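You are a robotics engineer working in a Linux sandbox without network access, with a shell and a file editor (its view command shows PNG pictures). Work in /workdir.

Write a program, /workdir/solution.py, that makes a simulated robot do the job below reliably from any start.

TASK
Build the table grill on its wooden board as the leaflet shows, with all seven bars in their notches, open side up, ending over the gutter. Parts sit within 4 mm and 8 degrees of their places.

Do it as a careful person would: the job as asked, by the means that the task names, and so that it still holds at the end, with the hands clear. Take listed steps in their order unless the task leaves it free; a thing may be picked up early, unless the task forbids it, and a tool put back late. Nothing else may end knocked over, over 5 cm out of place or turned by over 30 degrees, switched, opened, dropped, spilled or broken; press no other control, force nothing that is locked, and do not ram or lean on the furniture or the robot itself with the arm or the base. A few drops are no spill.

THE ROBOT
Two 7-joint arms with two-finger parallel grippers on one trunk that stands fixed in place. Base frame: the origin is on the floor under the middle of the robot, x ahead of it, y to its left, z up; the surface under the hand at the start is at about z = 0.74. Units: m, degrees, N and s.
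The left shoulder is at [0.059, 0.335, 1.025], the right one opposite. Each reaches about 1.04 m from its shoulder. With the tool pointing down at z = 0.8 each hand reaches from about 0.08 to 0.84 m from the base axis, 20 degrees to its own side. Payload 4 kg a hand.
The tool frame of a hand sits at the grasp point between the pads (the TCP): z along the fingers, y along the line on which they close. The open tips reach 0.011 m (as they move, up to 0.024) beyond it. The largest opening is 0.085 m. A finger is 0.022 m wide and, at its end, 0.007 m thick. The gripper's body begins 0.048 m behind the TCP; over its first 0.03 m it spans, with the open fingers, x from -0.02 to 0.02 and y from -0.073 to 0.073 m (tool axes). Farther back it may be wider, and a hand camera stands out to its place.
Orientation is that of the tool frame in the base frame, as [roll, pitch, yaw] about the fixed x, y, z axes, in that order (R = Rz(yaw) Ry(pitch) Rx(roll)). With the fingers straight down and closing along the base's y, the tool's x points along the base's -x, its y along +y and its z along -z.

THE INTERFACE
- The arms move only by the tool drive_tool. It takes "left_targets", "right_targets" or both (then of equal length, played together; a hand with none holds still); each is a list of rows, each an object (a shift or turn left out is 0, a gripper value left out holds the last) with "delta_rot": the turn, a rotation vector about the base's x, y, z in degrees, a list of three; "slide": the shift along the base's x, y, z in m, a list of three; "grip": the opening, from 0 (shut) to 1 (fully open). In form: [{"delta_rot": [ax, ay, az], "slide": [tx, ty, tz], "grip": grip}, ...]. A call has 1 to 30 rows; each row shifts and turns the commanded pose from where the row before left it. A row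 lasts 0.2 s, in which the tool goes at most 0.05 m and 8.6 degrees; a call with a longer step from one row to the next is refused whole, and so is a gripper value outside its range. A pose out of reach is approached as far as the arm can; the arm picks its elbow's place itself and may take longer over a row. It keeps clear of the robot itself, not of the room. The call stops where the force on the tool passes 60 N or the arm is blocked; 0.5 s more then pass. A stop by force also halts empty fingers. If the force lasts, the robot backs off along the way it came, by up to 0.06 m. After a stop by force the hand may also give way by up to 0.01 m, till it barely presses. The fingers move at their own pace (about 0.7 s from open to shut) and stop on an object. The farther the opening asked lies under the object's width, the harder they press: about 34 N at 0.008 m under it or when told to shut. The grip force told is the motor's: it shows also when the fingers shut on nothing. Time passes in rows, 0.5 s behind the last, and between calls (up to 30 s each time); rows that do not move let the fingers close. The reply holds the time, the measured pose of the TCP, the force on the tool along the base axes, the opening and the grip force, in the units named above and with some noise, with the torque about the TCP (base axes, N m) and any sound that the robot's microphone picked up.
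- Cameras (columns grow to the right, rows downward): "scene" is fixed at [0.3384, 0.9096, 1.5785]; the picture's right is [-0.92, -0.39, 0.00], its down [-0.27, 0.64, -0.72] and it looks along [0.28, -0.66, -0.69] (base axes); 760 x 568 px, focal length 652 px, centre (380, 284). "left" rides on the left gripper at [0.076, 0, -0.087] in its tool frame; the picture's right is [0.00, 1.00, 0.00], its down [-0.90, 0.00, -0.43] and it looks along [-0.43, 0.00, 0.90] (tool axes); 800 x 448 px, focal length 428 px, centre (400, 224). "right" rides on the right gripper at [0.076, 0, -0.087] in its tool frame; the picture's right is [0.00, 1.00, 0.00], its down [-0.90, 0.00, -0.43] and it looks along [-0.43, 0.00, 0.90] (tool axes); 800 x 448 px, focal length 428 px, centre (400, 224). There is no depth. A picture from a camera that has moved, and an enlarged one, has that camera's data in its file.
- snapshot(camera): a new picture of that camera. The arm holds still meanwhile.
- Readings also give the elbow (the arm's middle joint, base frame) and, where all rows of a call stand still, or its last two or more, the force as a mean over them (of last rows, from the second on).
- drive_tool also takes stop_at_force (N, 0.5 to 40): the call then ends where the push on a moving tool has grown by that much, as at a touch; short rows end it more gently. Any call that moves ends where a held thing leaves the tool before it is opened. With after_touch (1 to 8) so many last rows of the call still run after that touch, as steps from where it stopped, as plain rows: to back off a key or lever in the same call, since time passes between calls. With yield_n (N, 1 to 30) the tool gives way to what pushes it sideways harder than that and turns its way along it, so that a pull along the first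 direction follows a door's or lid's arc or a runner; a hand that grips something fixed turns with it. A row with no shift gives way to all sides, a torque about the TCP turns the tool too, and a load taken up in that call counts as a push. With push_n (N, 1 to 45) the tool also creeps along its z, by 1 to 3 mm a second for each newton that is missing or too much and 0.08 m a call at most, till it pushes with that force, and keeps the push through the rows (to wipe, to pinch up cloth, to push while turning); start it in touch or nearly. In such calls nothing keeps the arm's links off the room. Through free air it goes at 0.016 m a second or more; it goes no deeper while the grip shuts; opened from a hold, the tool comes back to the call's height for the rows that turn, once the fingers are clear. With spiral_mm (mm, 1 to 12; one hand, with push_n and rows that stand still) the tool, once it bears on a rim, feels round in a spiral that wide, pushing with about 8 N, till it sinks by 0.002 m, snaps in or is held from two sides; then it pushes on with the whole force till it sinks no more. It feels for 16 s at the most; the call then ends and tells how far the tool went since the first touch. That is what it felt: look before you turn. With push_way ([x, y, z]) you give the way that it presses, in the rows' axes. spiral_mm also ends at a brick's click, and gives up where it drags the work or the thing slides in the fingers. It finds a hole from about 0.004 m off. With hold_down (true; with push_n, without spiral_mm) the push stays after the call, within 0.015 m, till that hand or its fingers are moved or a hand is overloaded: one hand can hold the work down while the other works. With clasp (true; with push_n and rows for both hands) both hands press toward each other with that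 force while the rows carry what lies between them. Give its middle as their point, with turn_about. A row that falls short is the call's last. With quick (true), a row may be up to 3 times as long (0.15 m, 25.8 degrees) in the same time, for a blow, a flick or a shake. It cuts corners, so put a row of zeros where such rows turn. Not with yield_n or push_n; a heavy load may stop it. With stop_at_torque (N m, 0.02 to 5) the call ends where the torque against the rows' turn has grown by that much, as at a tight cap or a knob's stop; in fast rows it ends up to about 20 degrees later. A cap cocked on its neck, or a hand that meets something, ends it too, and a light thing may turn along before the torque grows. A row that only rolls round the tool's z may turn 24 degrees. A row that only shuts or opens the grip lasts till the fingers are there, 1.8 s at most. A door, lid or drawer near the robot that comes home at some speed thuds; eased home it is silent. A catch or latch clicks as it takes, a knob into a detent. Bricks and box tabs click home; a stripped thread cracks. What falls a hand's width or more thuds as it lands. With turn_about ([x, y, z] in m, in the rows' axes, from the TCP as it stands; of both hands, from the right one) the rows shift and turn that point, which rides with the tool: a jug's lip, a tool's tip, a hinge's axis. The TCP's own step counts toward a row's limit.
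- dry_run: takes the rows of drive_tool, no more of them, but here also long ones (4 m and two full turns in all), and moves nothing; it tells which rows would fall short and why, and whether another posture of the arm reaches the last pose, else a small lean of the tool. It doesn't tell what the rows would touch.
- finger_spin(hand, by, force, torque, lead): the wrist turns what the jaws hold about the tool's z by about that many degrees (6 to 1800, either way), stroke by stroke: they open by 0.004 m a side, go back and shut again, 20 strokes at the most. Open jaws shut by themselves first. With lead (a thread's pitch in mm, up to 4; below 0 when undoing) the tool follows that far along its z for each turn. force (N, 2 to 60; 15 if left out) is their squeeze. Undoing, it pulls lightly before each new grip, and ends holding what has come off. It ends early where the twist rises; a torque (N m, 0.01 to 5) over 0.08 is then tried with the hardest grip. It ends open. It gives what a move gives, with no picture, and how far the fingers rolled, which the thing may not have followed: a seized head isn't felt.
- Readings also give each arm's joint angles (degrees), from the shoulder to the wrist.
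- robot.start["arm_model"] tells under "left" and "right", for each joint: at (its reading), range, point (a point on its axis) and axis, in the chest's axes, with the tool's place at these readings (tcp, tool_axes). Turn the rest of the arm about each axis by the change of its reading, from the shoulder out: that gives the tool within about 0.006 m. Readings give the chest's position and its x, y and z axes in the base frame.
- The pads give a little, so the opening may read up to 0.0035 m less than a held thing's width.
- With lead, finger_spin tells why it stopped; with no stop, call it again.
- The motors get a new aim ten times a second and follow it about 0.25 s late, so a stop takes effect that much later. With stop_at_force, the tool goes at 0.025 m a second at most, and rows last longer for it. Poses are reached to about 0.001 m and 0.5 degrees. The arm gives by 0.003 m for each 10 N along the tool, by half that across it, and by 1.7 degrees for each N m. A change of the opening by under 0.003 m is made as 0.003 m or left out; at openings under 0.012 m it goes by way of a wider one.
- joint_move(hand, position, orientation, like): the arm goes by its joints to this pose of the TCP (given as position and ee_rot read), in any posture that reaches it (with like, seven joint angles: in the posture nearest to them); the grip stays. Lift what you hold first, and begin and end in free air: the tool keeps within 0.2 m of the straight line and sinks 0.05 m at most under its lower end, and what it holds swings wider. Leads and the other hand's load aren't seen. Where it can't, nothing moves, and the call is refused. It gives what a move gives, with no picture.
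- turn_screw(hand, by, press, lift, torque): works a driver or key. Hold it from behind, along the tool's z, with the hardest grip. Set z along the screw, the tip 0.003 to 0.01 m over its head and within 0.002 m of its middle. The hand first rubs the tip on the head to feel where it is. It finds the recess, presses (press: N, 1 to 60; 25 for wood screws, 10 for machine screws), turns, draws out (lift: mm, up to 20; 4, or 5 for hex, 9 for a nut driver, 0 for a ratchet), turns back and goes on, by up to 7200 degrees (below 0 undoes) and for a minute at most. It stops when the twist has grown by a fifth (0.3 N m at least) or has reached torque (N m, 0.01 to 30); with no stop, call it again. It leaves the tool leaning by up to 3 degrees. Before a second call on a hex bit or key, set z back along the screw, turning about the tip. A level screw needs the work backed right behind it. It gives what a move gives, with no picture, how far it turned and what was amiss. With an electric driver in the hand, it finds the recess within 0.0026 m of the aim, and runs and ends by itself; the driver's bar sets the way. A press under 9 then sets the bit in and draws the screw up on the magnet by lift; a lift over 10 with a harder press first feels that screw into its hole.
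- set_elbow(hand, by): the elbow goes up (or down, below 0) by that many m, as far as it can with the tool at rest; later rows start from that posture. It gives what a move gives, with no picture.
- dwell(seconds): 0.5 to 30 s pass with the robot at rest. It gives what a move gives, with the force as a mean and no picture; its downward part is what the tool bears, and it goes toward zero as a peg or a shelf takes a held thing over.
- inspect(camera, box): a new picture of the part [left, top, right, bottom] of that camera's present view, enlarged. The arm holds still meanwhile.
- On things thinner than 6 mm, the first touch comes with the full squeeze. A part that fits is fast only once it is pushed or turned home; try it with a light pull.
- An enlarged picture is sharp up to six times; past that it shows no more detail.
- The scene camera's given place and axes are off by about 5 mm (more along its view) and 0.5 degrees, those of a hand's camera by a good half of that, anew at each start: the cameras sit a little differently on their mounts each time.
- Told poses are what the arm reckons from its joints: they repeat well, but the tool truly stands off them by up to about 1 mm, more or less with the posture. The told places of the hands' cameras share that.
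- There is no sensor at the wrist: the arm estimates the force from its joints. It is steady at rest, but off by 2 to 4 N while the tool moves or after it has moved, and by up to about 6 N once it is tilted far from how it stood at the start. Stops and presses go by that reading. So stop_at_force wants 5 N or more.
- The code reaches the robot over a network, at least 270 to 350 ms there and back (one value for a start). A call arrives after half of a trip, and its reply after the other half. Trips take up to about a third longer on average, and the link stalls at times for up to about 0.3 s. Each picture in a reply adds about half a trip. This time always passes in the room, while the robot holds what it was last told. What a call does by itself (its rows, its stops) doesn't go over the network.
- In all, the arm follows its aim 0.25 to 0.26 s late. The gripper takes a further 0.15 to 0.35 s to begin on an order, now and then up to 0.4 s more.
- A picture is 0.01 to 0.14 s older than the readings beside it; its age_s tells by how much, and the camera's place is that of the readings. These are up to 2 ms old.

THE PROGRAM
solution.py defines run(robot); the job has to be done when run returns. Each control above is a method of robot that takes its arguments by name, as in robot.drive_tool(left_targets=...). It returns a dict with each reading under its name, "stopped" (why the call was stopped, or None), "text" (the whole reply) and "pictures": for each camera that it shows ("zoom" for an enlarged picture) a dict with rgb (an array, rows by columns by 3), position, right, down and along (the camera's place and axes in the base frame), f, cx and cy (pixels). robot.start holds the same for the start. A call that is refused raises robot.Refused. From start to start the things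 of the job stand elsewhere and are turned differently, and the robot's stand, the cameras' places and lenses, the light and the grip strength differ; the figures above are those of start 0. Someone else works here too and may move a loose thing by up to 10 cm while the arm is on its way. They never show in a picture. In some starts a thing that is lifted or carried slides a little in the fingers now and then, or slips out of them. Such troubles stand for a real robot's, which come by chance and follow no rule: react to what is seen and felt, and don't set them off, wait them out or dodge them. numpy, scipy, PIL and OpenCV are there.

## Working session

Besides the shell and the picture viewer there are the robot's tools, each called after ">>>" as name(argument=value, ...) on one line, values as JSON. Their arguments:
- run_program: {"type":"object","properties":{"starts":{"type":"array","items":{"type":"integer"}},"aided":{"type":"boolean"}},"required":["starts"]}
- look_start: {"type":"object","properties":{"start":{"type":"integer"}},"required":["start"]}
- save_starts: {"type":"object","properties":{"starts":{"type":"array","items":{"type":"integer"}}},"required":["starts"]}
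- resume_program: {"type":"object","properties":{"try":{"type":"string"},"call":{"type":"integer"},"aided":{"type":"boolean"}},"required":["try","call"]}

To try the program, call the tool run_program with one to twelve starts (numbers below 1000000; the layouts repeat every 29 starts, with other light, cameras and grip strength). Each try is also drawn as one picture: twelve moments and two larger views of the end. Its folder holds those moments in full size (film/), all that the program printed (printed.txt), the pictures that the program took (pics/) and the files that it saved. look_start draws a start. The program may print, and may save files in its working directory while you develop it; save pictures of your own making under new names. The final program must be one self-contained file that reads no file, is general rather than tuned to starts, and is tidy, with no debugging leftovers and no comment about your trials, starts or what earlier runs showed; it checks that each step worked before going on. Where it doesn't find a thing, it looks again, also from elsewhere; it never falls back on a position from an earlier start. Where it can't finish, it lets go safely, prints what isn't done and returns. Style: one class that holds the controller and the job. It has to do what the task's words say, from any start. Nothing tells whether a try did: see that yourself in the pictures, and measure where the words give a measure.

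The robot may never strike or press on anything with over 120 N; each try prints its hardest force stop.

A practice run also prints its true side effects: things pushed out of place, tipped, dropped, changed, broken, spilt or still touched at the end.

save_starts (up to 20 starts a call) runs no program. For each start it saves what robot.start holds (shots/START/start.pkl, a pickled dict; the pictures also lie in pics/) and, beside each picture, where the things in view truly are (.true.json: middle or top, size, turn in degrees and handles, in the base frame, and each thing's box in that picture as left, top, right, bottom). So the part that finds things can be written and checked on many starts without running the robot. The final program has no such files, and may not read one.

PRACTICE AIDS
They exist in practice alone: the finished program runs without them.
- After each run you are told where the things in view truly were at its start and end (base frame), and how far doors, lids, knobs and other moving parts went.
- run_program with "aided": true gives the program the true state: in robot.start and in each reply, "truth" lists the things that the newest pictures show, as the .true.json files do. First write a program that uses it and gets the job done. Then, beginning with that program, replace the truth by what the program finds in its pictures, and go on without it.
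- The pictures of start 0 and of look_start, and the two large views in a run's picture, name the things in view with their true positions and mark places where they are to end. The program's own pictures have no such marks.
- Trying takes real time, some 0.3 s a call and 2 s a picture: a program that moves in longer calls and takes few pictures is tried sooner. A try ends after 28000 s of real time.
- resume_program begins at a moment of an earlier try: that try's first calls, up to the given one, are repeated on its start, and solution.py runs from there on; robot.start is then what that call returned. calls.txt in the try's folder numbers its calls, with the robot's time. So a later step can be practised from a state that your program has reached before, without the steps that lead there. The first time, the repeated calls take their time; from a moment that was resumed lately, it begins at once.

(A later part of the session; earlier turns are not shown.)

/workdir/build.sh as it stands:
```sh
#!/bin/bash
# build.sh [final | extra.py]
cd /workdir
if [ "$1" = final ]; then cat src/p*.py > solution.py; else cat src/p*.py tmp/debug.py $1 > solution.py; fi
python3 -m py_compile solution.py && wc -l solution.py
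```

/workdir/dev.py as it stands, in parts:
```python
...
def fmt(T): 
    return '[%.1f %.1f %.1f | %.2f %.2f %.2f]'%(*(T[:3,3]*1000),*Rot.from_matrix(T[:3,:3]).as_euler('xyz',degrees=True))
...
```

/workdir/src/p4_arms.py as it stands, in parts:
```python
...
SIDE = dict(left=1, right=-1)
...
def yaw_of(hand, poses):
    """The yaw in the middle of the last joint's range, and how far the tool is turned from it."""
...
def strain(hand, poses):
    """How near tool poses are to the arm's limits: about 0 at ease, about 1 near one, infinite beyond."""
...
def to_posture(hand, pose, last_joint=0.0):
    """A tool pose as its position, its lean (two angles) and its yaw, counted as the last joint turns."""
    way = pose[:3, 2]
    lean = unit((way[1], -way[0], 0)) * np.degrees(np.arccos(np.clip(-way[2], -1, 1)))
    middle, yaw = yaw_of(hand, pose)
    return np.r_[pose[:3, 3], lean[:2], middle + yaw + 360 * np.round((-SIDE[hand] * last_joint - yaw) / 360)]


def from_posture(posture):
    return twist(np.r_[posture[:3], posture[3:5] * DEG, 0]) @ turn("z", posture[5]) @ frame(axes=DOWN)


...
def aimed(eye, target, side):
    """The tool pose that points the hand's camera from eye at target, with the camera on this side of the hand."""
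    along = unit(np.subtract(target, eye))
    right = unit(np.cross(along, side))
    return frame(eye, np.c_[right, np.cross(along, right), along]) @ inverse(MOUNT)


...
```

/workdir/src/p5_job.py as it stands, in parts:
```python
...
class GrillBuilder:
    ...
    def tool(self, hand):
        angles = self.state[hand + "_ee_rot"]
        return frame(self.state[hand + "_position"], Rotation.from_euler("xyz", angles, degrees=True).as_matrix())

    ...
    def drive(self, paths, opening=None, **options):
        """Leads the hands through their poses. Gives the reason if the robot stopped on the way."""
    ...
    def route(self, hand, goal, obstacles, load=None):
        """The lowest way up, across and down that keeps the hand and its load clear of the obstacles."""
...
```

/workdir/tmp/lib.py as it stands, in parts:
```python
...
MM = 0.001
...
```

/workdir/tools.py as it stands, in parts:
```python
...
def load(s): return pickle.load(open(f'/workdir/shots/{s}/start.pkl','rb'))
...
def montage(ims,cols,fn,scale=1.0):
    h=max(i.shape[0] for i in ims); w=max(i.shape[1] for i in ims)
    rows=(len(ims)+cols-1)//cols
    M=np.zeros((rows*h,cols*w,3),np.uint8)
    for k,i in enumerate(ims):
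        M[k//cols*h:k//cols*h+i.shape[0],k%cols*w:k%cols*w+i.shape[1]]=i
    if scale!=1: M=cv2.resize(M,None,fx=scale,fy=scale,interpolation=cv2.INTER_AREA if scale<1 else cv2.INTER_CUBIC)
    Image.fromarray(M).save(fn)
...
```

>>> run_program(starts=[13])

```text
start 13: the program ran to its end; ended at 4 s after 3 calls; force stops 0; side effects: none; picture: runs/007_start13/film.png
truly, at the start (base frame, m): wooden grill board middle [0.547, 0.068, 0.752], turned -94.0 degrees; steel grill leg middle [0.366, 0.174, 0.772], turned -96.0 degrees; steel grill leg middle [0.417, 0.2, 0.772], turned 120.0 degrees; steel grill leg middle [0.358, 0.063, 0.772], turned 139.0 degrees; steel grill leg middle [0.357, 0.114, 0.772], turned -18.0 degrees; black fire pan middle [0.663, 0.388, 0.78], turned -82.0 degrees; brown ember pan middle [0.431, 0.363, 0.752], turned -78.0 degrees; brass grease gutter middle [0.7, 0.062, 0.75], turned 91.0 degrees; notched rail middle [0.679, -0.263, 0.765], turned -82.0 degrees; notched rail middle [0.726, -0.256, 0.765], turned -82.0 degrees; steel channel bar middle [0.478, -0.132, 0.748], turned -89.0 degrees; steel channel bar middle [0.447, -0.171, 0.748], turned -90.0 degrees; steel channel bar middle [0.532, -0.256, 0.748], turned -92.0 degrees; steel channel bar middle [0.366, -0.057, 0.748], turned -1.0 degrees; steel channel bar middle [0.444, -0.298, 0.748], turned -88.0 degrees; steel channel bar middle [0.456, -0.337, 0.748], turned -91.0 degrees
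truly, at the end (base frame, m): wooden grill board middle [0.547, 0.068, 0.752], turned -94.0 degrees; steel grill leg middle [0.366, 0.174, 0.772], turned -96.0 degrees; steel grill leg middle [0.417, 0.2, 0.772], turned 120.0 degrees; steel grill leg middle [0.358, 0.063, 0.772], turned 139.0 degrees; steel grill leg middle [0.357, 0.114, 0.772], turned -18.0 degrees; black fire pan middle [0.663, 0.388, 0.78], turned -82.0 degrees; brown ember pan middle [0.431, 0.363, 0.752], turned -78.0 degrees; brass grease gutter middle [0.7, 0.062, 0.75], turned 91.0 degrees; notched rail middle [0.679, -0.263, 0.765], turned -82.0 degrees; notched rail middle [0.726, -0.256, 0.765], turned -82.0 degrees; steel channel bar middle [0.478, -0.132, 0.748], turned -89.0 degrees; steel channel bar middle [0.447, -0.171, 0.748], turned -90.0 degrees; steel channel bar middle [0.532, -0.256, 0.748], turned -92.0 degrees; steel channel bar middle [0.366, -0.057, 0.748], turned -1.0 degrees; steel channel bar middle [0.444, -0.298, 0.748], turned -88.0 degrees; steel channel bar middle [0.456, -0.337, 0.748], turned -91.0 degrees
Traceback (most recent call last):
  File "solution.py", line 972, in first_survey
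    views += [self.look(hand) for hand in HANDS] + self.tour()
                                                   ~~~~~~~~~^^
  File "solution.py", line 956, in tour
    goals = {hand: from_posture((0.72, y, 1.055, 0, -32, 180) if far else (0.59, y, 1.05, 0, 0, 180))
                   ~~~~~~~~~~~~^^^^^^^^^^^^^^^^^^^^^^^^^^^^^^^^^^^^^^^^^^^^^^^^^^^^^^^^^^^^^^^^^^^^^^
  File "solution.py", line 660, in from_posture
    return twist(np.r_[posture[:3], posture[3:5] * DEG, 0]) @ turn("z", posture[5]) @ frame(axes=DOWN)
                                    ~~~~~~~~~~~~~^~~~~
TypeError: can't multiply sequence by non-int of type 'float'
end 2.1 seated 0
```

```bash
cd /workdir && sed -i 's/np.r_\[posture\[:3\], posture\[3:5\] \* DEG, 0\]/np.r_[posture[:3], np.radians(posture[3:5]), 0]/' src/p4_arms.py && ./build.sh && ./py - <<'E'
from dev import *
T=from_posture((0.72,0.1,1.055,0,-32,180)); print(T, to_posture('left',T), strain('left',T))
for h,side in SIDE.items():
    T=aimed((0.52,side*0.45,1.2),(0.6,0.05,0.82),(0,side,0)); print(fmt(T),to_posture(h,T),strain(h,T),yaw_of(h,T))
E
```

```text
1176 solution.py
[[ 0.848  -0.      0.5299  0.72  ]
 [-0.     -1.      0.      0.1   ]
 [ 0.5299 -0.     -0.848   1.055 ]
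 [ 0.      0.      0.      1.    ]] [  0.72    0.1     1.055   0.    -32.    180.   ] 0.26638917793964617
[531.3 348.4 1146.1 | 167.34 19.95 85.62] [  0.5313   0.3484   1.1461 -20.5455 -11.379  267.853 ] 0.39598909728923387 (np.float64(176.38835853902202), np.float64(91.464601197055))
[529.0 -343.0 1157.4 | -166.74 26.10 -84.08] [  0.529   -0.343    1.1574  26.9013 -11.0093  92.8333] 0.4095079584275422 (np.float64(180.38885541007386), np.float64(-87.55557583570797))
```

>>> run_program(starts=[13])

```text
start 13: the program ran to its end; ended at 258 s after 152 calls; force stops 0; side effects: asado box is still touched; picture: runs/008_start13/film.png
truly, at the start (base frame, m): wooden grill board middle [0.547, 0.068, 0.752], turned -94.0 degrees; steel grill leg middle [0.366, 0.174, 0.772], turned -96.0 degrees; steel grill leg middle [0.417, 0.2, 0.772], turned 120.0 degrees; steel grill leg middle [0.358, 0.063, 0.772], turned 139.0 degrees; steel grill leg middle [0.357, 0.114, 0.772], turned -18.0 degrees; black fire pan middle [0.663, 0.388, 0.78], turned -82.0 degrees; brown ember pan middle [0.431, 0.363, 0.752], turned -78.0 degrees; brass grease gutter middle [0.7, 0.062, 0.75], turned 91.0 degrees; notched rail middle [0.679, -0.263, 0.765], turned -82.0 degrees; notched rail middle [0.726, -0.256, 0.765], turned -82.0 degrees; steel channel bar middle [0.478, -0.132, 0.748], turned -89.0 degrees; steel channel bar middle [0.447, -0.171, 0.748], turned -90.0 degrees; steel channel bar middle [0.532, -0.256, 0.748], turned -92.0 degrees; steel channel bar middle [0.366, -0.057, 0.748], turned -1.0 degrees; steel channel bar middle [0.444, -0.298, 0.748], turned -88.0 degrees; steel channel bar middle [0.456, -0.337, 0.748], turned -91.0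 degrees
truly, at the end (base frame, m): wooden grill board middle [0.547, 0.068, 0.752], turned -94.0 degrees; steel grill leg middle [0.614, 0.169, 0.784], turned -85.0 degrees; steel grill leg middle [0.494, 0.177, 0.784], turned 26.0 degrees; steel grill leg middle [0.48, -0.033, 0.784], turned 165.0 degrees; steel grill leg middle [0.601, -0.041, 0.784], turned 173.0 degrees; black fire pan middle [0.532, 0.065, 0.856], turned -94.0 degrees; brown ember pan middle [0.431, 0.363, 0.752], turned -78.0 degrees; brass grease gutter middle [0.7, 0.062, 0.75], turned 91.0 degrees; notched rail middle [0.679, -0.263, 0.765], turned -82.0 degrees; notched rail middle [0.726, -0.256, 0.765], turned -82.0 degrees; steel channel bar middle [0.478, -0.132, 0.748], turned -89.0 degrees; steel channel bar middle [0.447, -0.171, 0.748], turned -90.0 degrees; steel channel bar middle [0.532, -0.256, 0.748], turned -92.0 degrees; steel channel bar middle [0.366, -0.057, 0.748], turned -1.0 degrees; steel channel bar middle [0.444, -0.298, 0.748], turned -88.0 degrees; steel channel bar middle [0.456, -0.337, 0.748], turned -91.0 degrees
257 TROUBLE place the pan does not go into its seat
Traceback (most recent call last):
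  File "solution.py", line 1107, in run
    self.place(plan)
    ~~~~~~~~~~^^^^^^
  File "solution.py", line 1147, in g
    try: r = f(self, *a, **k)
             ~^^^^^^^^^^^^^^^
  File "solution.py", line 1089, in place
    raise Trouble(f"the {part.kind} does not go into its seat")
<run_path>.Trouble: the pan does not go into its seat
end 257.4 seated 4
```

```bash
cd /workdir && cut -c1-230 runs/008_start13/log.txt | sed -n '1,62p'; echo ...; cut -c1-230 runs/008_start13/log.txt | sed -n '/PLAN pan/,$p' | head -60
```

```text
   0.0  SURVEY
   1.9   drive left [529.1 124.2 1006.5|-180.0 0.0 -180.0]  w 19.8 F [-1.1, 0.2, -0.1]     
   1.9   drive right [489.7 -235.7 984.6|180.0 0.0 180.0]  w 19.8 F [0.0, 0.0, 0.0]     
  10.4   drive left [588.9 420.5 1049.7|-179.9 0.1 0.1] n28 err [-1.1  0.5 -0.3] [0.1 0.1 0.1] w 85.1 F [1.3, -0.6, 1.6]   q [-9 32  2 62 -1 86 10]  
  10.4   drive right [591.2 -139.6 1049.9|-179.9 0.2 0.3] n29 err [ 1.2  0.4 -0.1] [0.1 0.2 0.3] w 85.1 F [-0.3, -0.6, 1.0]   q [ 15  37 -10  54   6  90 -23]  
  14.2   drive left [719.5 420.0 1055.7|-179.9 -32.0 -0.3] n6 err [-0.5  0.   0.7] [ 0.08 -0.   -0.25] w 85.1 F [1.7, -1.2, 0.4]     
  14.2   drive right [719.5 -119.6 1055.0|-179.8 -32.2 -0.5] n6 err [-0.5  0.4  0. ] [ 0.17 -0.2  -0.39] w 85.1 F [0.0, 0.7, -1.5]     
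  18.7   drive left [720.2 139.7 1055.7|180.0 -32.0 0.1] n9 err [ 0.2 -0.3  0. ] [ 0.  -0.   0.1] w 85.1 F [1.9, -0.5, 0.4]   q [ 25  32   8  70   8  48 -24]  
  18.7   drive right [720.8 -420.9 1055.2|179.9 -32.0 0.0] n9 err [ 0.8 -0.9  0.2] [-0.08 -0.   -0.05] w 85.1 F [1.8, -0.4, -0.9]   q [-19  29 -14  75   4  44   6]  
  22.4   drive left [590.7 140.5 1049.6|-179.9 -0.2 0.1] n6 err [ 0.7  0.5 -0.4] [ 0.1 -0.2  0.1] w 85.1 F [-0.4, -1.8, 0.2]     
  22.4   drive right [589.9 -420.3 1050.0|180.0 -0.1 0.2] n6 err [-0.1 -0.3  0. ] [ 0.  -0.1  0.2] w 85.1 F [0.1, 0.2, 0.6]     
  22.4    thing board [547.0 67.9 740.0|0.0 0.0 -93.6] None 0.53
  22.4    thing leaflet [822.6 63.0 740.0|0.0 0.0 -93.7] None 0.43
  22.4    thing pan [678.6 390.9 740.0|0.0 0.0 -81.6] None 0.34
  22.4    thing gutter [699.4 62.0 740.0|0.0 0.0 91.2] None 0.42
  22.4    thing block [414.0 49.6 740.0|0.0 0.0 89.5] None 0.42
  22.4    thing ember [430.1 363.0 740.0|0.0 0.0 101.8] None 0.32
  22.4    thing rack [703.0 -258.7 740.0|0.0 0.0 98.3] None 0.25
  22.4    thing leg [357.7 63.5 772.0|0.0 0.0 -0.2] None 0.53
  22.4    thing leg [356.4 114.5 772.0|0.0 0.0 0.1] None 0.49
  22.4    thing leg [365.0 173.2 772.0|0.0 0.0 0.4] None 0.48
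  22.4    thing bar [445.4 -297.7 740.0|0.0 0.0 2.1] None 0.43
  22.4    thing bar [457.2 -337.0 740.0|0.0 0.0 -0.8] None 0.43
  22.4    thing bar [367.6 -56.6 740.0|0.0 0.0 89.1] None 0.42
  22.4    thing bar [532.6 -256.6 740.0|0.0 0.0 178.0] None 0.37
  22.4    thing leg [416.2 199.2 772.0|0.0 0.0 -0.6] None 0.35
  22.4    thing bar [467.9 -419.5 740.0|0.0 0.0 174.2] None 0.34
  22.4    thing bar [477.3 -132.3 740.0|0.0 0.0 1.1] None 0.32
  22.4    thing bar [446.7 -171.8 740.0|0.0 0.0 0.1] None 0.26
  22.4    thing rail [679.2 -262.8 748.0|0.0 0.0 98.6] None 0.00
  22.4    thing rail [726.5 -256.4 748.0|0.0 0.0 98.7] None 0.00
  22.4  mounts ['[4.8 -0.8 -5.7|0.0 -0.2 0.2]', '[1.3 -0.5 0.6|0.1 0.0 0.2]'] cpu 16.8
  22.4  PLAN leg left cost 0.1 seat 0 open 39 31 part [416.2 199.2 772.0|0.0 0.0 -0.6] pick [417.7 200.0 790.2|180.0 10.0 29.4] held [1.4 0.0 18.3|180.0 -10.0 180.0] cpu 0.1
  22.4  PICK
  22.4   PARK
  42.4    drive right [524.4 -276.3 1151.9|-175.4 24.2 -88.3] n19 err [ 1.    0.7  -0.21] [-0.04 -0.13 -0.19] w 85.1 F [0.8, 0.7, 1.0]   q [-12  19  -3  69 -24  91 -81]  
  46.3   drive left [417.5 199.9 860.8|179.8 10.3 29.2] n14 err [-0.24 -0.15  0.58] [-0.32  0.17 -0.13] w 45.1 F [0.8, 0.1, 0.7]   q [ 18  29   5 108 -12  52 -34]  
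  46.3   fit#1 leg q 0.65 n 201 (1.0 0.5 0.0|0.0 0.0 0.0) [417.2 199.7 772.0|0.0 0.0 -0.6]
  48.5   drive left [418.9 201.2 830.1|-179.8 9.7 29.7] n2 err [ 0.12  0.65 -0.12] [ 0.32 -0.16  0.3 ] w 39.0 F [-0.2, -0.4, 1.1]     
  51.1   drive left [418.6 200.1 794.0|179.8 9.9 29.2] n8 err [-0.18 -0.45 -0.22] [-0.12 -0.18 -0.13] w 39.0 F [-0.9, -1.1, 1.3] {'stop_at_force': 10}    
  52.5   drive left [419.7 200.5 791.1|179.8 10.3 29.2] n1 err [ 0.92 -0.05  0.88] [-0.32  0.17 -0.13] w 39.0 F [-0.8, -0.8, 0.9]     
  53.9   drive left [418.3 200.0 789.7|-179.7 9.7 29.2] n1 err [-0.48 -0.55 -0.52] [ 0.4  -0.12 -0.22] w 39.0 F [1.0, -0.2, 0.4]     
  55.1   drive left [418.8 201.2 790.0|179.9 10.3 29.7] n1 err [ 0.02  0.65 -0.22] [-0.23  0.21  0.35] w 39.0 F [-1.7, -0.2, 0.2]     
  56.4   drive left [419.1 199.9 789.7|179.8 9.8 29.2] n1 err [ 0.32 -0.65 -0.52] [-0.07 -0.27 -0.13] w 39.0 F [-1.3, -0.5, 2.3]     
  57.8   drive left [419.0 200.1 789.8|179.8 9.8 29.2]  w 18.9 F [-1.4, 0.3, 2.2]     
  59.7   drive left [419.1 200.3 820.6|179.8 9.8 29.2] n4 err [0.1 0.2 0.8] [0. 0. 0.] w 18.9 F [-0.7, 0.1, -0.7]     
  59.7  PLACE
  64.0   drive left [494.4 175.5 847.2|-180.0 10.0 -63.4] n16 err [-0.14  0.61 -0.02] [0.   0.   0.21] w 18.9 F [0.2, -1.0, 0.1]   q [ 16  39 -12  92  16  59  28]  
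  64.0    anchor q 0.5868599946892418 [548.1 66.3 740.0|0.0 0.0 -93.9] ['[2.6 -0.8 -0.1|-0.2 -0.2 -0.0]', '[1.9 -0.3 0.2|-0.0 -0.2 0.0]']
  64.0    fit#2 leg q 0.67 n 288 (0.0 0.1 -0.4|0.7 -0.7 0.0) [495.3 175.2 828.9|-0.5 -0.9 116.5]
  64.0   held [1.4 0.0 17.9|179.3 -9.3 -179.8] goal [494.5 175.6 802.3|179.5 9.1 -63.8]
  67.7   drive left [494.5 175.2 818.7|180.0 9.4 -63.9] n5 err [-0.05 -0.44 -0.58] [ 0.47 -0.3  -0.15] w 18.9 F [-0.5, -1.9, 1.0]     
  67.7    anchor q 0.8128891630636652 [547.8 67.0 740.0|0.0 0.0 -93.6] ['[1.3 0.1 -0.9|0.0 -0.3 -0.1]', '[1.3 -1.1 0.4|-0.1 -0.2 -0.2]']
  67.7    fit#3 leg q 0.67 n 289 (-0.1 -0.0 0.3|-0.1 0.4 0.0) [494.3 175.5 801.2|-0.6 0.1 116.0]
  67.7   held [1.3 0.0 18.2|179.5 -9.7 -179.9] goal [495.0 175.3 801.5|179.4 9.5 -63.7]
  70.6   drive left [495.1 175.1 815.8|179.1 9.5 -63.5] n1 err [ 0.08 -0.23  0.26] [-0.13  0.3   0.22] w 18.9 F [-1.1, -1.3, -0.6]     
  71.8   drive left [494.9 175.2 815.4|179.7 9.4 -64.0] n1 err [-0.12 -0.13 -0.14] [ 0.05 -0.27 -0.38] w 18.9 F [-1.4, -0.4, -1.7]     
  73.0   drive left [495.2 175.1 815.4|179.2 9.4 -63.5] n1 err [ 0.18 -0.23 -0.14] [-0.17  0.17  0.2 ] w 18.9 F [-0.2, -0.6, -1.1]     
  74.3   drive left [495.2 175.2 815.3|179.2 9.5 -63.5] n1 err [ 0.18 -0.13 -0.24] [-0.08  0.22  0.2 ] w 18.9 F [-0.1, -0.6, -1.2]     
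  77.2   drive left [495.1 175.5 802.1|179.6 9.4 -63.9] n9 err [0.08 0.17 3.56] [ 0.   -0.18 -0.26] w 18.9 F [-2.2, -0.3, 0.8] {'stop_at_force': 7} stopped in row 10 (left hand): the force on the tool changed by as much as was ask
  78.7   drive left [495.1 175.5 802.0|179.6 9.4 -63.9]  w 31.4 F [-2.1, -0.5, 0.8]     
  81.2   drive left [495.4 175.1 862.6|179.7 9.4 -63.9] n7 err [ 0.3 -0.4  0.6] [ 0.04 -0.09 -0.02] w 31.4 F [-1.1, -0.1, 0.6]     
...
 203.9  PLAN pan left cost 0.0 seat 0 open 23 15 part [678.6 390.9 740.0|0.0 0.0 -81.6] pick [600.9 379.4 782.3|180.0 0.0 -81.6] held [0.0 -78.5 42.3|180.0 0.0 0.0] cpu 0.1
 203.9  PICK
 203.9   PARK
 209.7   drive left [600.7 379.2 851.7|-179.9 0.1 -81.6] n15 err [-0.24 -0.24 -0.65] [ 0.11 -0.08  0.01] w 45.1 F [-0.1, -0.2, -0.5]   q [-16  44 -19  82  16  57  75]  
 209.7   fit#18 pan q 0.51 n 761 (-0.2 1.3 0.0|0.0 0.0 -0.2) [678.4 392.2 740.0|0.0 0.0 -81.8]
 212.1   drive left [600.1 381.6 821.9|179.9 0.1 -82.1] n2 err [-0.56  0.6  -0.45] [ 0.09  0.11 -0.26] w 23.0 F [-0.1, 0.0, 1.5]     
 214.8   drive left [600.9 380.7 787.3|179.9 0.1 -81.6] n8 err [ 0.24 -0.3   0.95] [0.08 0.11 0.24] w 23.0 F [0.5, -1.7, 0.7] {'stop_at_force': 10}    
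 216.1   drive left [601.4 380.6 781.7|-179.9 -0.4 -82.1] n1 err [ 0.74 -0.4  -0.65] [-0.38 -0.15 -0.26] w 23.0 F [0.3, -1.6, 1.7]     
 217.3   drive left [599.9 381.1 783.2|180.0 0.1 -81.6] n1 err [-0.76  0.1   0.85] [0.1  0.01 0.24] w 23.0 F [-0.1, -1.3, 0.5]     
 218.6   drive left [601.0 381.4 781.7|179.9 0.1 -81.6] n1 err [ 0.34  0.4  -0.65] [0.08 0.11 0.24] w 23.0 F [-0.1, -2.0, 1.7]     
 219.8   drive left [600.8 380.1 782.5|180.0 0.1 -82.1] n1 err [ 0.14 -0.9   0.15] [ 0.1   0.01 -0.26] w 23.0 F [1.0, 0.7, 1.9]     
 221.3   drive left [600.7 380.2 782.5|179.9 0.1 -81.9]  w 3.2 F [0.3, 1.0, 1.7]     
 223.2   drive left [600.7 380.7 812.5|179.6 0.0 -82.1] n4 err [0.  0.5 0. ] [-0.14  0.28 -0.2 ] w 3.2 F [-0.7, -0.5, -5.8]     
 223.2  PLACE
 227.1   drive left [468.9 73.6 891.1|-179.8 -0.3 -94.0] n14 err [-1.14 -0.01 -0.25] [-0.31 -0.18  0.01] w 3.2 F [-1.4, 0.5, -5.3]   q [ 16  35 -25  92  16  56  48]  
 227.1    anchor q 0.8047073315076473 [548.0 66.6 740.0|0.0 0.0 -93.8] ['[-0.2 0.0 -0.0|0.0 0.0 0.2]', '[-0.1 0.1 0.1|0.0 0.0 -0.0]']
 227.1    fit#19 pan q 0.54 n 1785 (-0.9 -1.1 1.1|-1.0 -0.4 -0.0) [548.1 68.9 846.6|-0.8 0.1 -94.2]
 227.1   held [-1.1 -79.2 44.8|179.0 -0.4 0.0] goal [468.3 70.8 847.5|-179.0 -0.4 -93.6]
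 231.0   drive left [469.0 70.7 864.5|-178.8 -0.3 -93.6] n5 err [ 0.72 -0.13  0.04] [ 0.11 -0.25  0.03] w 3.2 F [-1.5, -1.1, -5.4]     
 231.0    anchor q 0.8000266292662572 [548.4 66.4 740.0|0.0 0.0 -94.0] ['[0.0 0.1 0.3|0.0 0.1 0.1]', '[-0.0 0.2 0.0|0.0 0.0 0.0]']
 231.0    fit#20 pan q 0.53 n 1783 (-0.1 0.2 -0.2|0.0 0.5 0.1) [548.8 66.1 821.4|0.3 -0.5 -93.8]
 231.0   held [-0.8 -79.0 44.5|179.1 0.1 0.1] goal [468.9 70.9 847.5|-179.1 0.2 -93.8]
 233.9   drive left [469.1 70.6 861.8|-179.1 0.1 -94.0] n1 err [ 0.23 -0.32  0.31] [-0.06  0.   -0.23] w 3.2 F [0.7, -0.7, -3.7]     
 235.2   drive left [468.3 70.6 861.1|-179.1 0.3 -93.5] n1 err [-0.57 -0.32 -0.39] [ 0.14 -0.01  0.27] w 3.2 F [0.0, -0.2, -4.1]     
 236.4   drive left [469.5 71.6 861.4|-179.2 0.1 -94.0] n1 err [ 0.63  0.68 -0.09] [-0.05  0.1  -0.23] w 3.2 F [0.0, -0.6, -3.9]     
 237.7   drive left [468.9 70.8 861.9|-179.1 0.5 -93.5] n1 err [ 0.03 -0.12  0.41] [ 0.34 -0.02  0.27] w 3.2 F [0.4, -0.9, -5.4]     
 239.5   drive left [468.5 70.1 858.4|-179.1 0.4 -93.5] n9 err [-0.37 -0.82 13.91] [ 0.24 -0.02  0.27] w 3.2 F [1.5, -0.5, -3.7] {'stop_at_force': 7} stopped in row 5 (left hand): the force on the tool changed by as much as was as
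 240.9   drive left [469.2 71.5 864.3|-179.2 0.2 -94.0] n2 err [ 0.33  0.58 -0.19] [ 0.05  0.1  -0.23] w 3.2 F [-0.1, 0.2, -5.2]     
 240.9    anchor q 0.8382592395878534 [548.6 66.4 740.0|0.0 0.0 -94.1] ['[-0.2 0.0 0.0|0.0 0.0 0.1]', '[-0.0 0.2 0.0|0.0 0.0 0.0]']
 240.9    fit#21 pan q 0.54 n 1782 (0.0 0.1 0.1|0.1 0.3 0.0) [548.7 66.7 820.9|-0.1 -0.2 -94.2]
 240.9   held [-0.6 -79.0 44.5|179.1 0.4 0.1] goal [469.0 70.8 847.3|-179.1 0.4 -93.8]
 244.0   drive left [469.0 70.6 861.1|-178.9 0.2 -94.0] n1 err [-0.03 -0.16 -0.22] [-0.21 -0.23 -0.16] w 3.2 F [0.7, -0.4, -5.1]     
 245.3   drive left [468.9 70.4 861.5|-179.3 0.3 -93.5] n1 err [-0.13 -0.36  0.18] [-0.08  0.17  0.34] w 3.2 F [0.6, -0.8, -5.7]     
 246.6   drive left [468.7 71.6 861.2|-179.0 0.3 -94.0] n1 err [-0.33  0.84 -0.12] [-0.1  -0.13 -0.16] w 3.2 F [0.9, -0.6, -6.2]     
 247.9   drive left [469.1 70.1 860.7|-179.3 0.5 -94.0] n1 err [ 0.07 -0.66 -0.62] [ 0.12  0.15 -0.16] w 3.2 F [-0.3, -1.3, -3.5]     
 249.8   drive left [469.3 70.8 858.4|-179.2 0.4 -94.0] n9 err [ 0.27  0.04 14.08] [ 0.01  0.06 -0.16] w 3.2 F [1.0, -0.1, -3.1] {'stop_at_force': 7} stopped in row 5 (left hand): the force on the tool changed by as much as was as
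 251.1   drive left [469.4 71.1 864.6|-179.0 0.5 -93.5] n1 err [0.37 0.34 0.28] [ 0.1  -0.15  0.34] w 3.2 F [-0.9, -1.5, -5.4]     
 251.1    anchor q 0.7966026421265937 [548.6 66.3 740.0|0.0 0.0 -94.1] ['[-0.2 -0.0 0.0|0.0 0.0 0.2]', '[0.0 0.2 0.0|0.0 0.0 0.0]']
 251.1    fit#22 pan q 0.55 n 1778 (-0.3 -0.1 1.4|-0.3 -0.6 -0.2) [549.1 68.2 819.7|-0.2 0.7 -93.6]
 251.1   held [-1.6 -78.9 46.3|178.8 -0.2 -0.1] goal [468.9 70.5 848.7|-178.8 -0.2 -94.0]
 254.0   drive left [468.3 70.3 862.3|-179.0 -0.2 -94.0] n1 err [-0.56 -0.17 -0.37] [0.04 0.19 0.01] w 3.2 F [0.0, -0.3, -3.8]     
 255.3   drive left [468.9 70.6 862.6|-178.7 -0.3 -94.0] n1 err [ 0.04  0.13 -0.07] [-0.09 -0.1   0.01] w 3.2 F [-0.7, 0.1, -4.2]     
 257.4   drive left [468.8 70.1 858.3|-178.7 -0.1 -93.9] n9 err [-0.06 -0.37 12.63] [ 0.11 -0.12  0.11] w 3.2 F [-1.2, -0.5, -2.4] {'stop_at_force': 7} stopped in row 6 (left hand): the force on the tool changed by as much as was 
 257.4   TROUBLE in place : the pan does not go into its seat
 257.4  Traceback (most recent call last):
  File "solution.py", line 1173, in run
    try: TEST(b) if 'TEST' in globals() else b.run()
                                             ~~~~~^^
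  File "solution.py", line 1107, in run
    self.place(plan)
    ~~~~~~~~~~^^^^^^
  File "solution.py", line 1147, in g
    try: r = f(self, *a, **k)
             ~^^^^^^^^^^^^^^^
  File "solution.py", line 1089, in place
    raise Trouble(f"the {part.kind} does not go into its seat")
<run_path>.Trouble: the pan does not go into its seat
```

```bash
cd /workdir && cat > mont.py <<'E'
import sys
from tools import *
d=sorted(glob.glob('/workdir/runs/*'+sys.argv[1]+'*'))[-1]
scale=float(os.environ.get('S',1)); ims=[]
for n in sys.argv[2:]:
    for f in sorted(glob.glob(f'{d}/f{int(n):03d}_*.jpg')): ims.append(np.array(Image.open(f)))
montage(ims,2,'/workdir/tmp/m1.png',scale)
E
./py mont.py 008_ 3 20 22
```

```text
(no output)
```

View /workdir/tmp/m1.png

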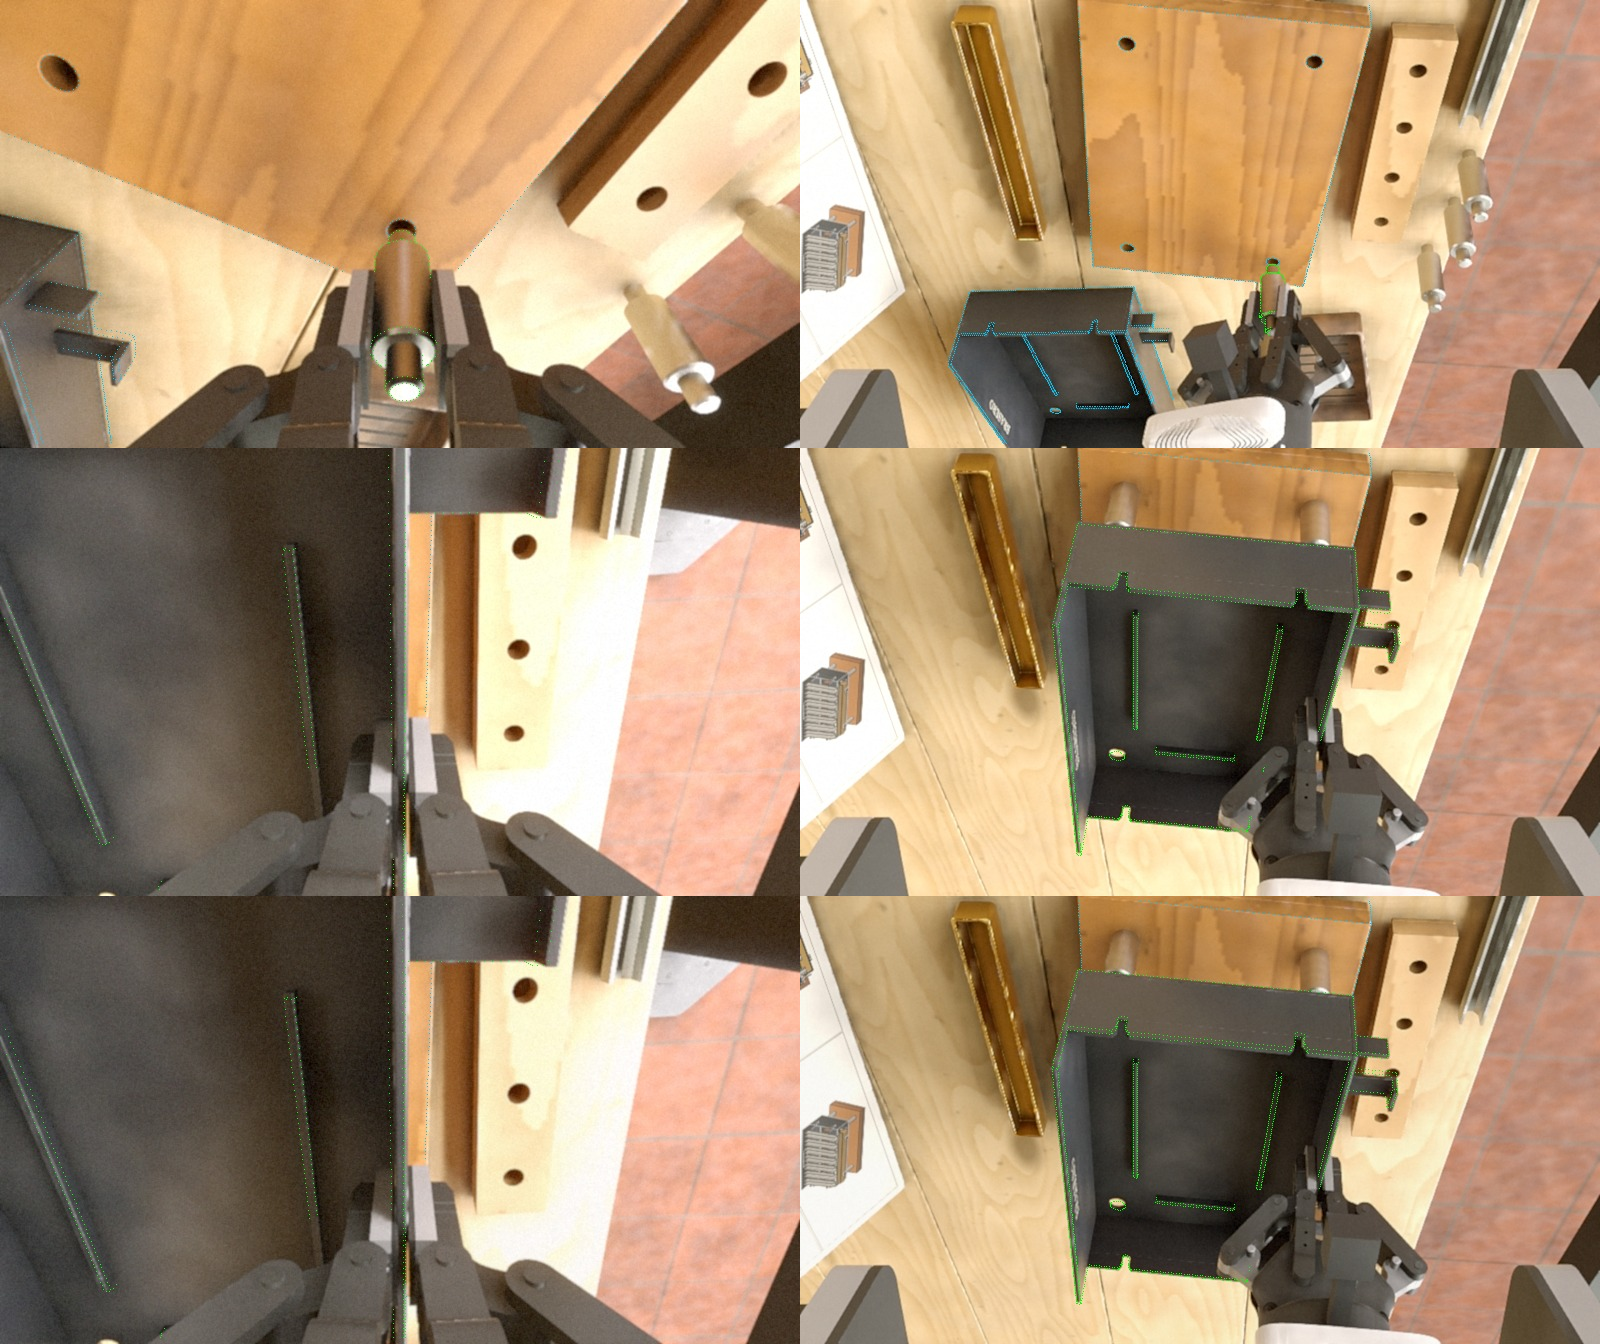

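```bash
cd /workdir && cat > tmp/exp_small.py <<'E'

def TEST(b):
    h='left'; out=[]
    W=pickle.load(open('/workdir/runs/008_start13/world.pkl','rb')) if False else None
    T=from_posture((0.53,0.10,0.93,0,-20,180))
    b.drive({h:b.route(h,T,[]),'right':b.route('right',from_posture((0.55,-0.4,1.05,0,0,90)),[])},85)
    def rec(tag):
        P=b.robot.snapshot(camera=h)['pictures'][h]; out.append((tag,b.tool(h),b.state[h+'_joint angles'],P))
    def row(s,r=(0,0,0),n=1,hold=1):
        b.state=b.robot.drive_tool(left_targets=[dict(slide=list(np.array(s)*MM/n),delta_rot=list(np.array(r)/n))]*n+[dict(slide=[0,0,0])]*hold); rec((s,r))
    rec(((0,0,0),(0,0,0)))
    row((0,0,0)); row((0,0,0),hold=8)
    for s in (0.3,0.3,0.3,0.3,-0.3,-0.3,-0.3,-0.3,1,-1,1,-1): row((s,0,0))
    for r in (0.15,0.15,0.15,-0.15,-0.15,-0.15,1,-1): row((0,0,0),(0,0,r))
    for k in range(3): row((0,0,10),n=5); row((0,0,-10),n=5)
    pickle.dump((T,out),open('small.pkl','wb'))
E
./build.sh tmp/exp_small.py
```

```text
1192 solution.py
```

>>> run_program(starts=[13])

```text
start 13: the program ran to its end; ended at 69 s after 59 calls; force stops 0; side effects: none; picture: runs/009_start13/film.png
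truly, at the start (base frame, m): wooden grill board middle [0.547, 0.068, 0.752], turned -94.0 degrees; steel grill leg middle [0.366, 0.174, 0.772], turned -96.0 degrees; steel grill leg middle [0.417, 0.2, 0.772], turned 120.0 degrees; steel grill leg middle [0.358, 0.063, 0.772], turned 139.0 degrees; steel grill leg middle [0.357, 0.114, 0.772], turned -18.0 degrees; black fire pan middle [0.663, 0.388, 0.78], turned -82.0 degrees; brown ember pan middle [0.431, 0.363, 0.752], turned -78.0 degrees; brass grease gutter middle [0.7, 0.062, 0.75], turned 91.0 degrees; notched rail middle [0.679, -0.263, 0.765], turned -82.0 degrees; notched rail middle [0.726, -0.256, 0.765], turned -82.0 degrees; steel channel bar middle [0.478, -0.132, 0.748], turned -89.0 degrees; steel channel bar middle [0.447, -0.171, 0.748], turned -90.0 degrees; steel channel bar middle [0.532, -0.256, 0.748], turned -92.0 degrees; steel channel bar middle [0.366, -0.057, 0.748], turned -1.0 degrees; steel channel bar middle [0.444, -0.298, 0.748], turned -88.0 degrees; steel channel bar middle [0.456, -0.337, 0.748], turned -91.0 degrees
truly, at the end (base frame, m): wooden grill board middle [0.547, 0.068, 0.752], turned -94.0 degrees; steel grill leg middle [0.366, 0.174, 0.772], turned -96.0 degrees; steel grill leg middle [0.417, 0.2, 0.772], turned 120.0 degrees; steel grill leg middle [0.358, 0.063, 0.772], turned 139.0 degrees; steel grill leg middle [0.357, 0.114, 0.772], turned -18.0 degrees; black fire pan middle [0.663, 0.388, 0.78], turned -82.0 degrees; brown ember pan middle [0.431, 0.363, 0.752], turned -78.0 degrees; brass grease gutter middle [0.7, 0.062, 0.75], turned 91.0 degrees; notched rail middle [0.679, -0.263, 0.765], turned -82.0 degrees; notched rail middle [0.726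, -0.256, 0.765], turned -82.0 degrees; steel channel bar middle [0.478, -0.132, 0.748], turned -89.0 degrees; steel channel bar middle [0.447, -0.171, 0.748], turned -90.0 degrees; steel channel bar middle [0.532, -0.256, 0.748], turned -92.0 degrees; steel channel bar middle [0.366, -0.057, 0.748], turned -1.0 degrees; steel channel bar middle [0.444, -0.298, 0.748], turned -88.0 degrees; steel channel bar middle [0.456, -0.337, 0.748], turned -91.0 degrees
end 68.1 seated 0
```

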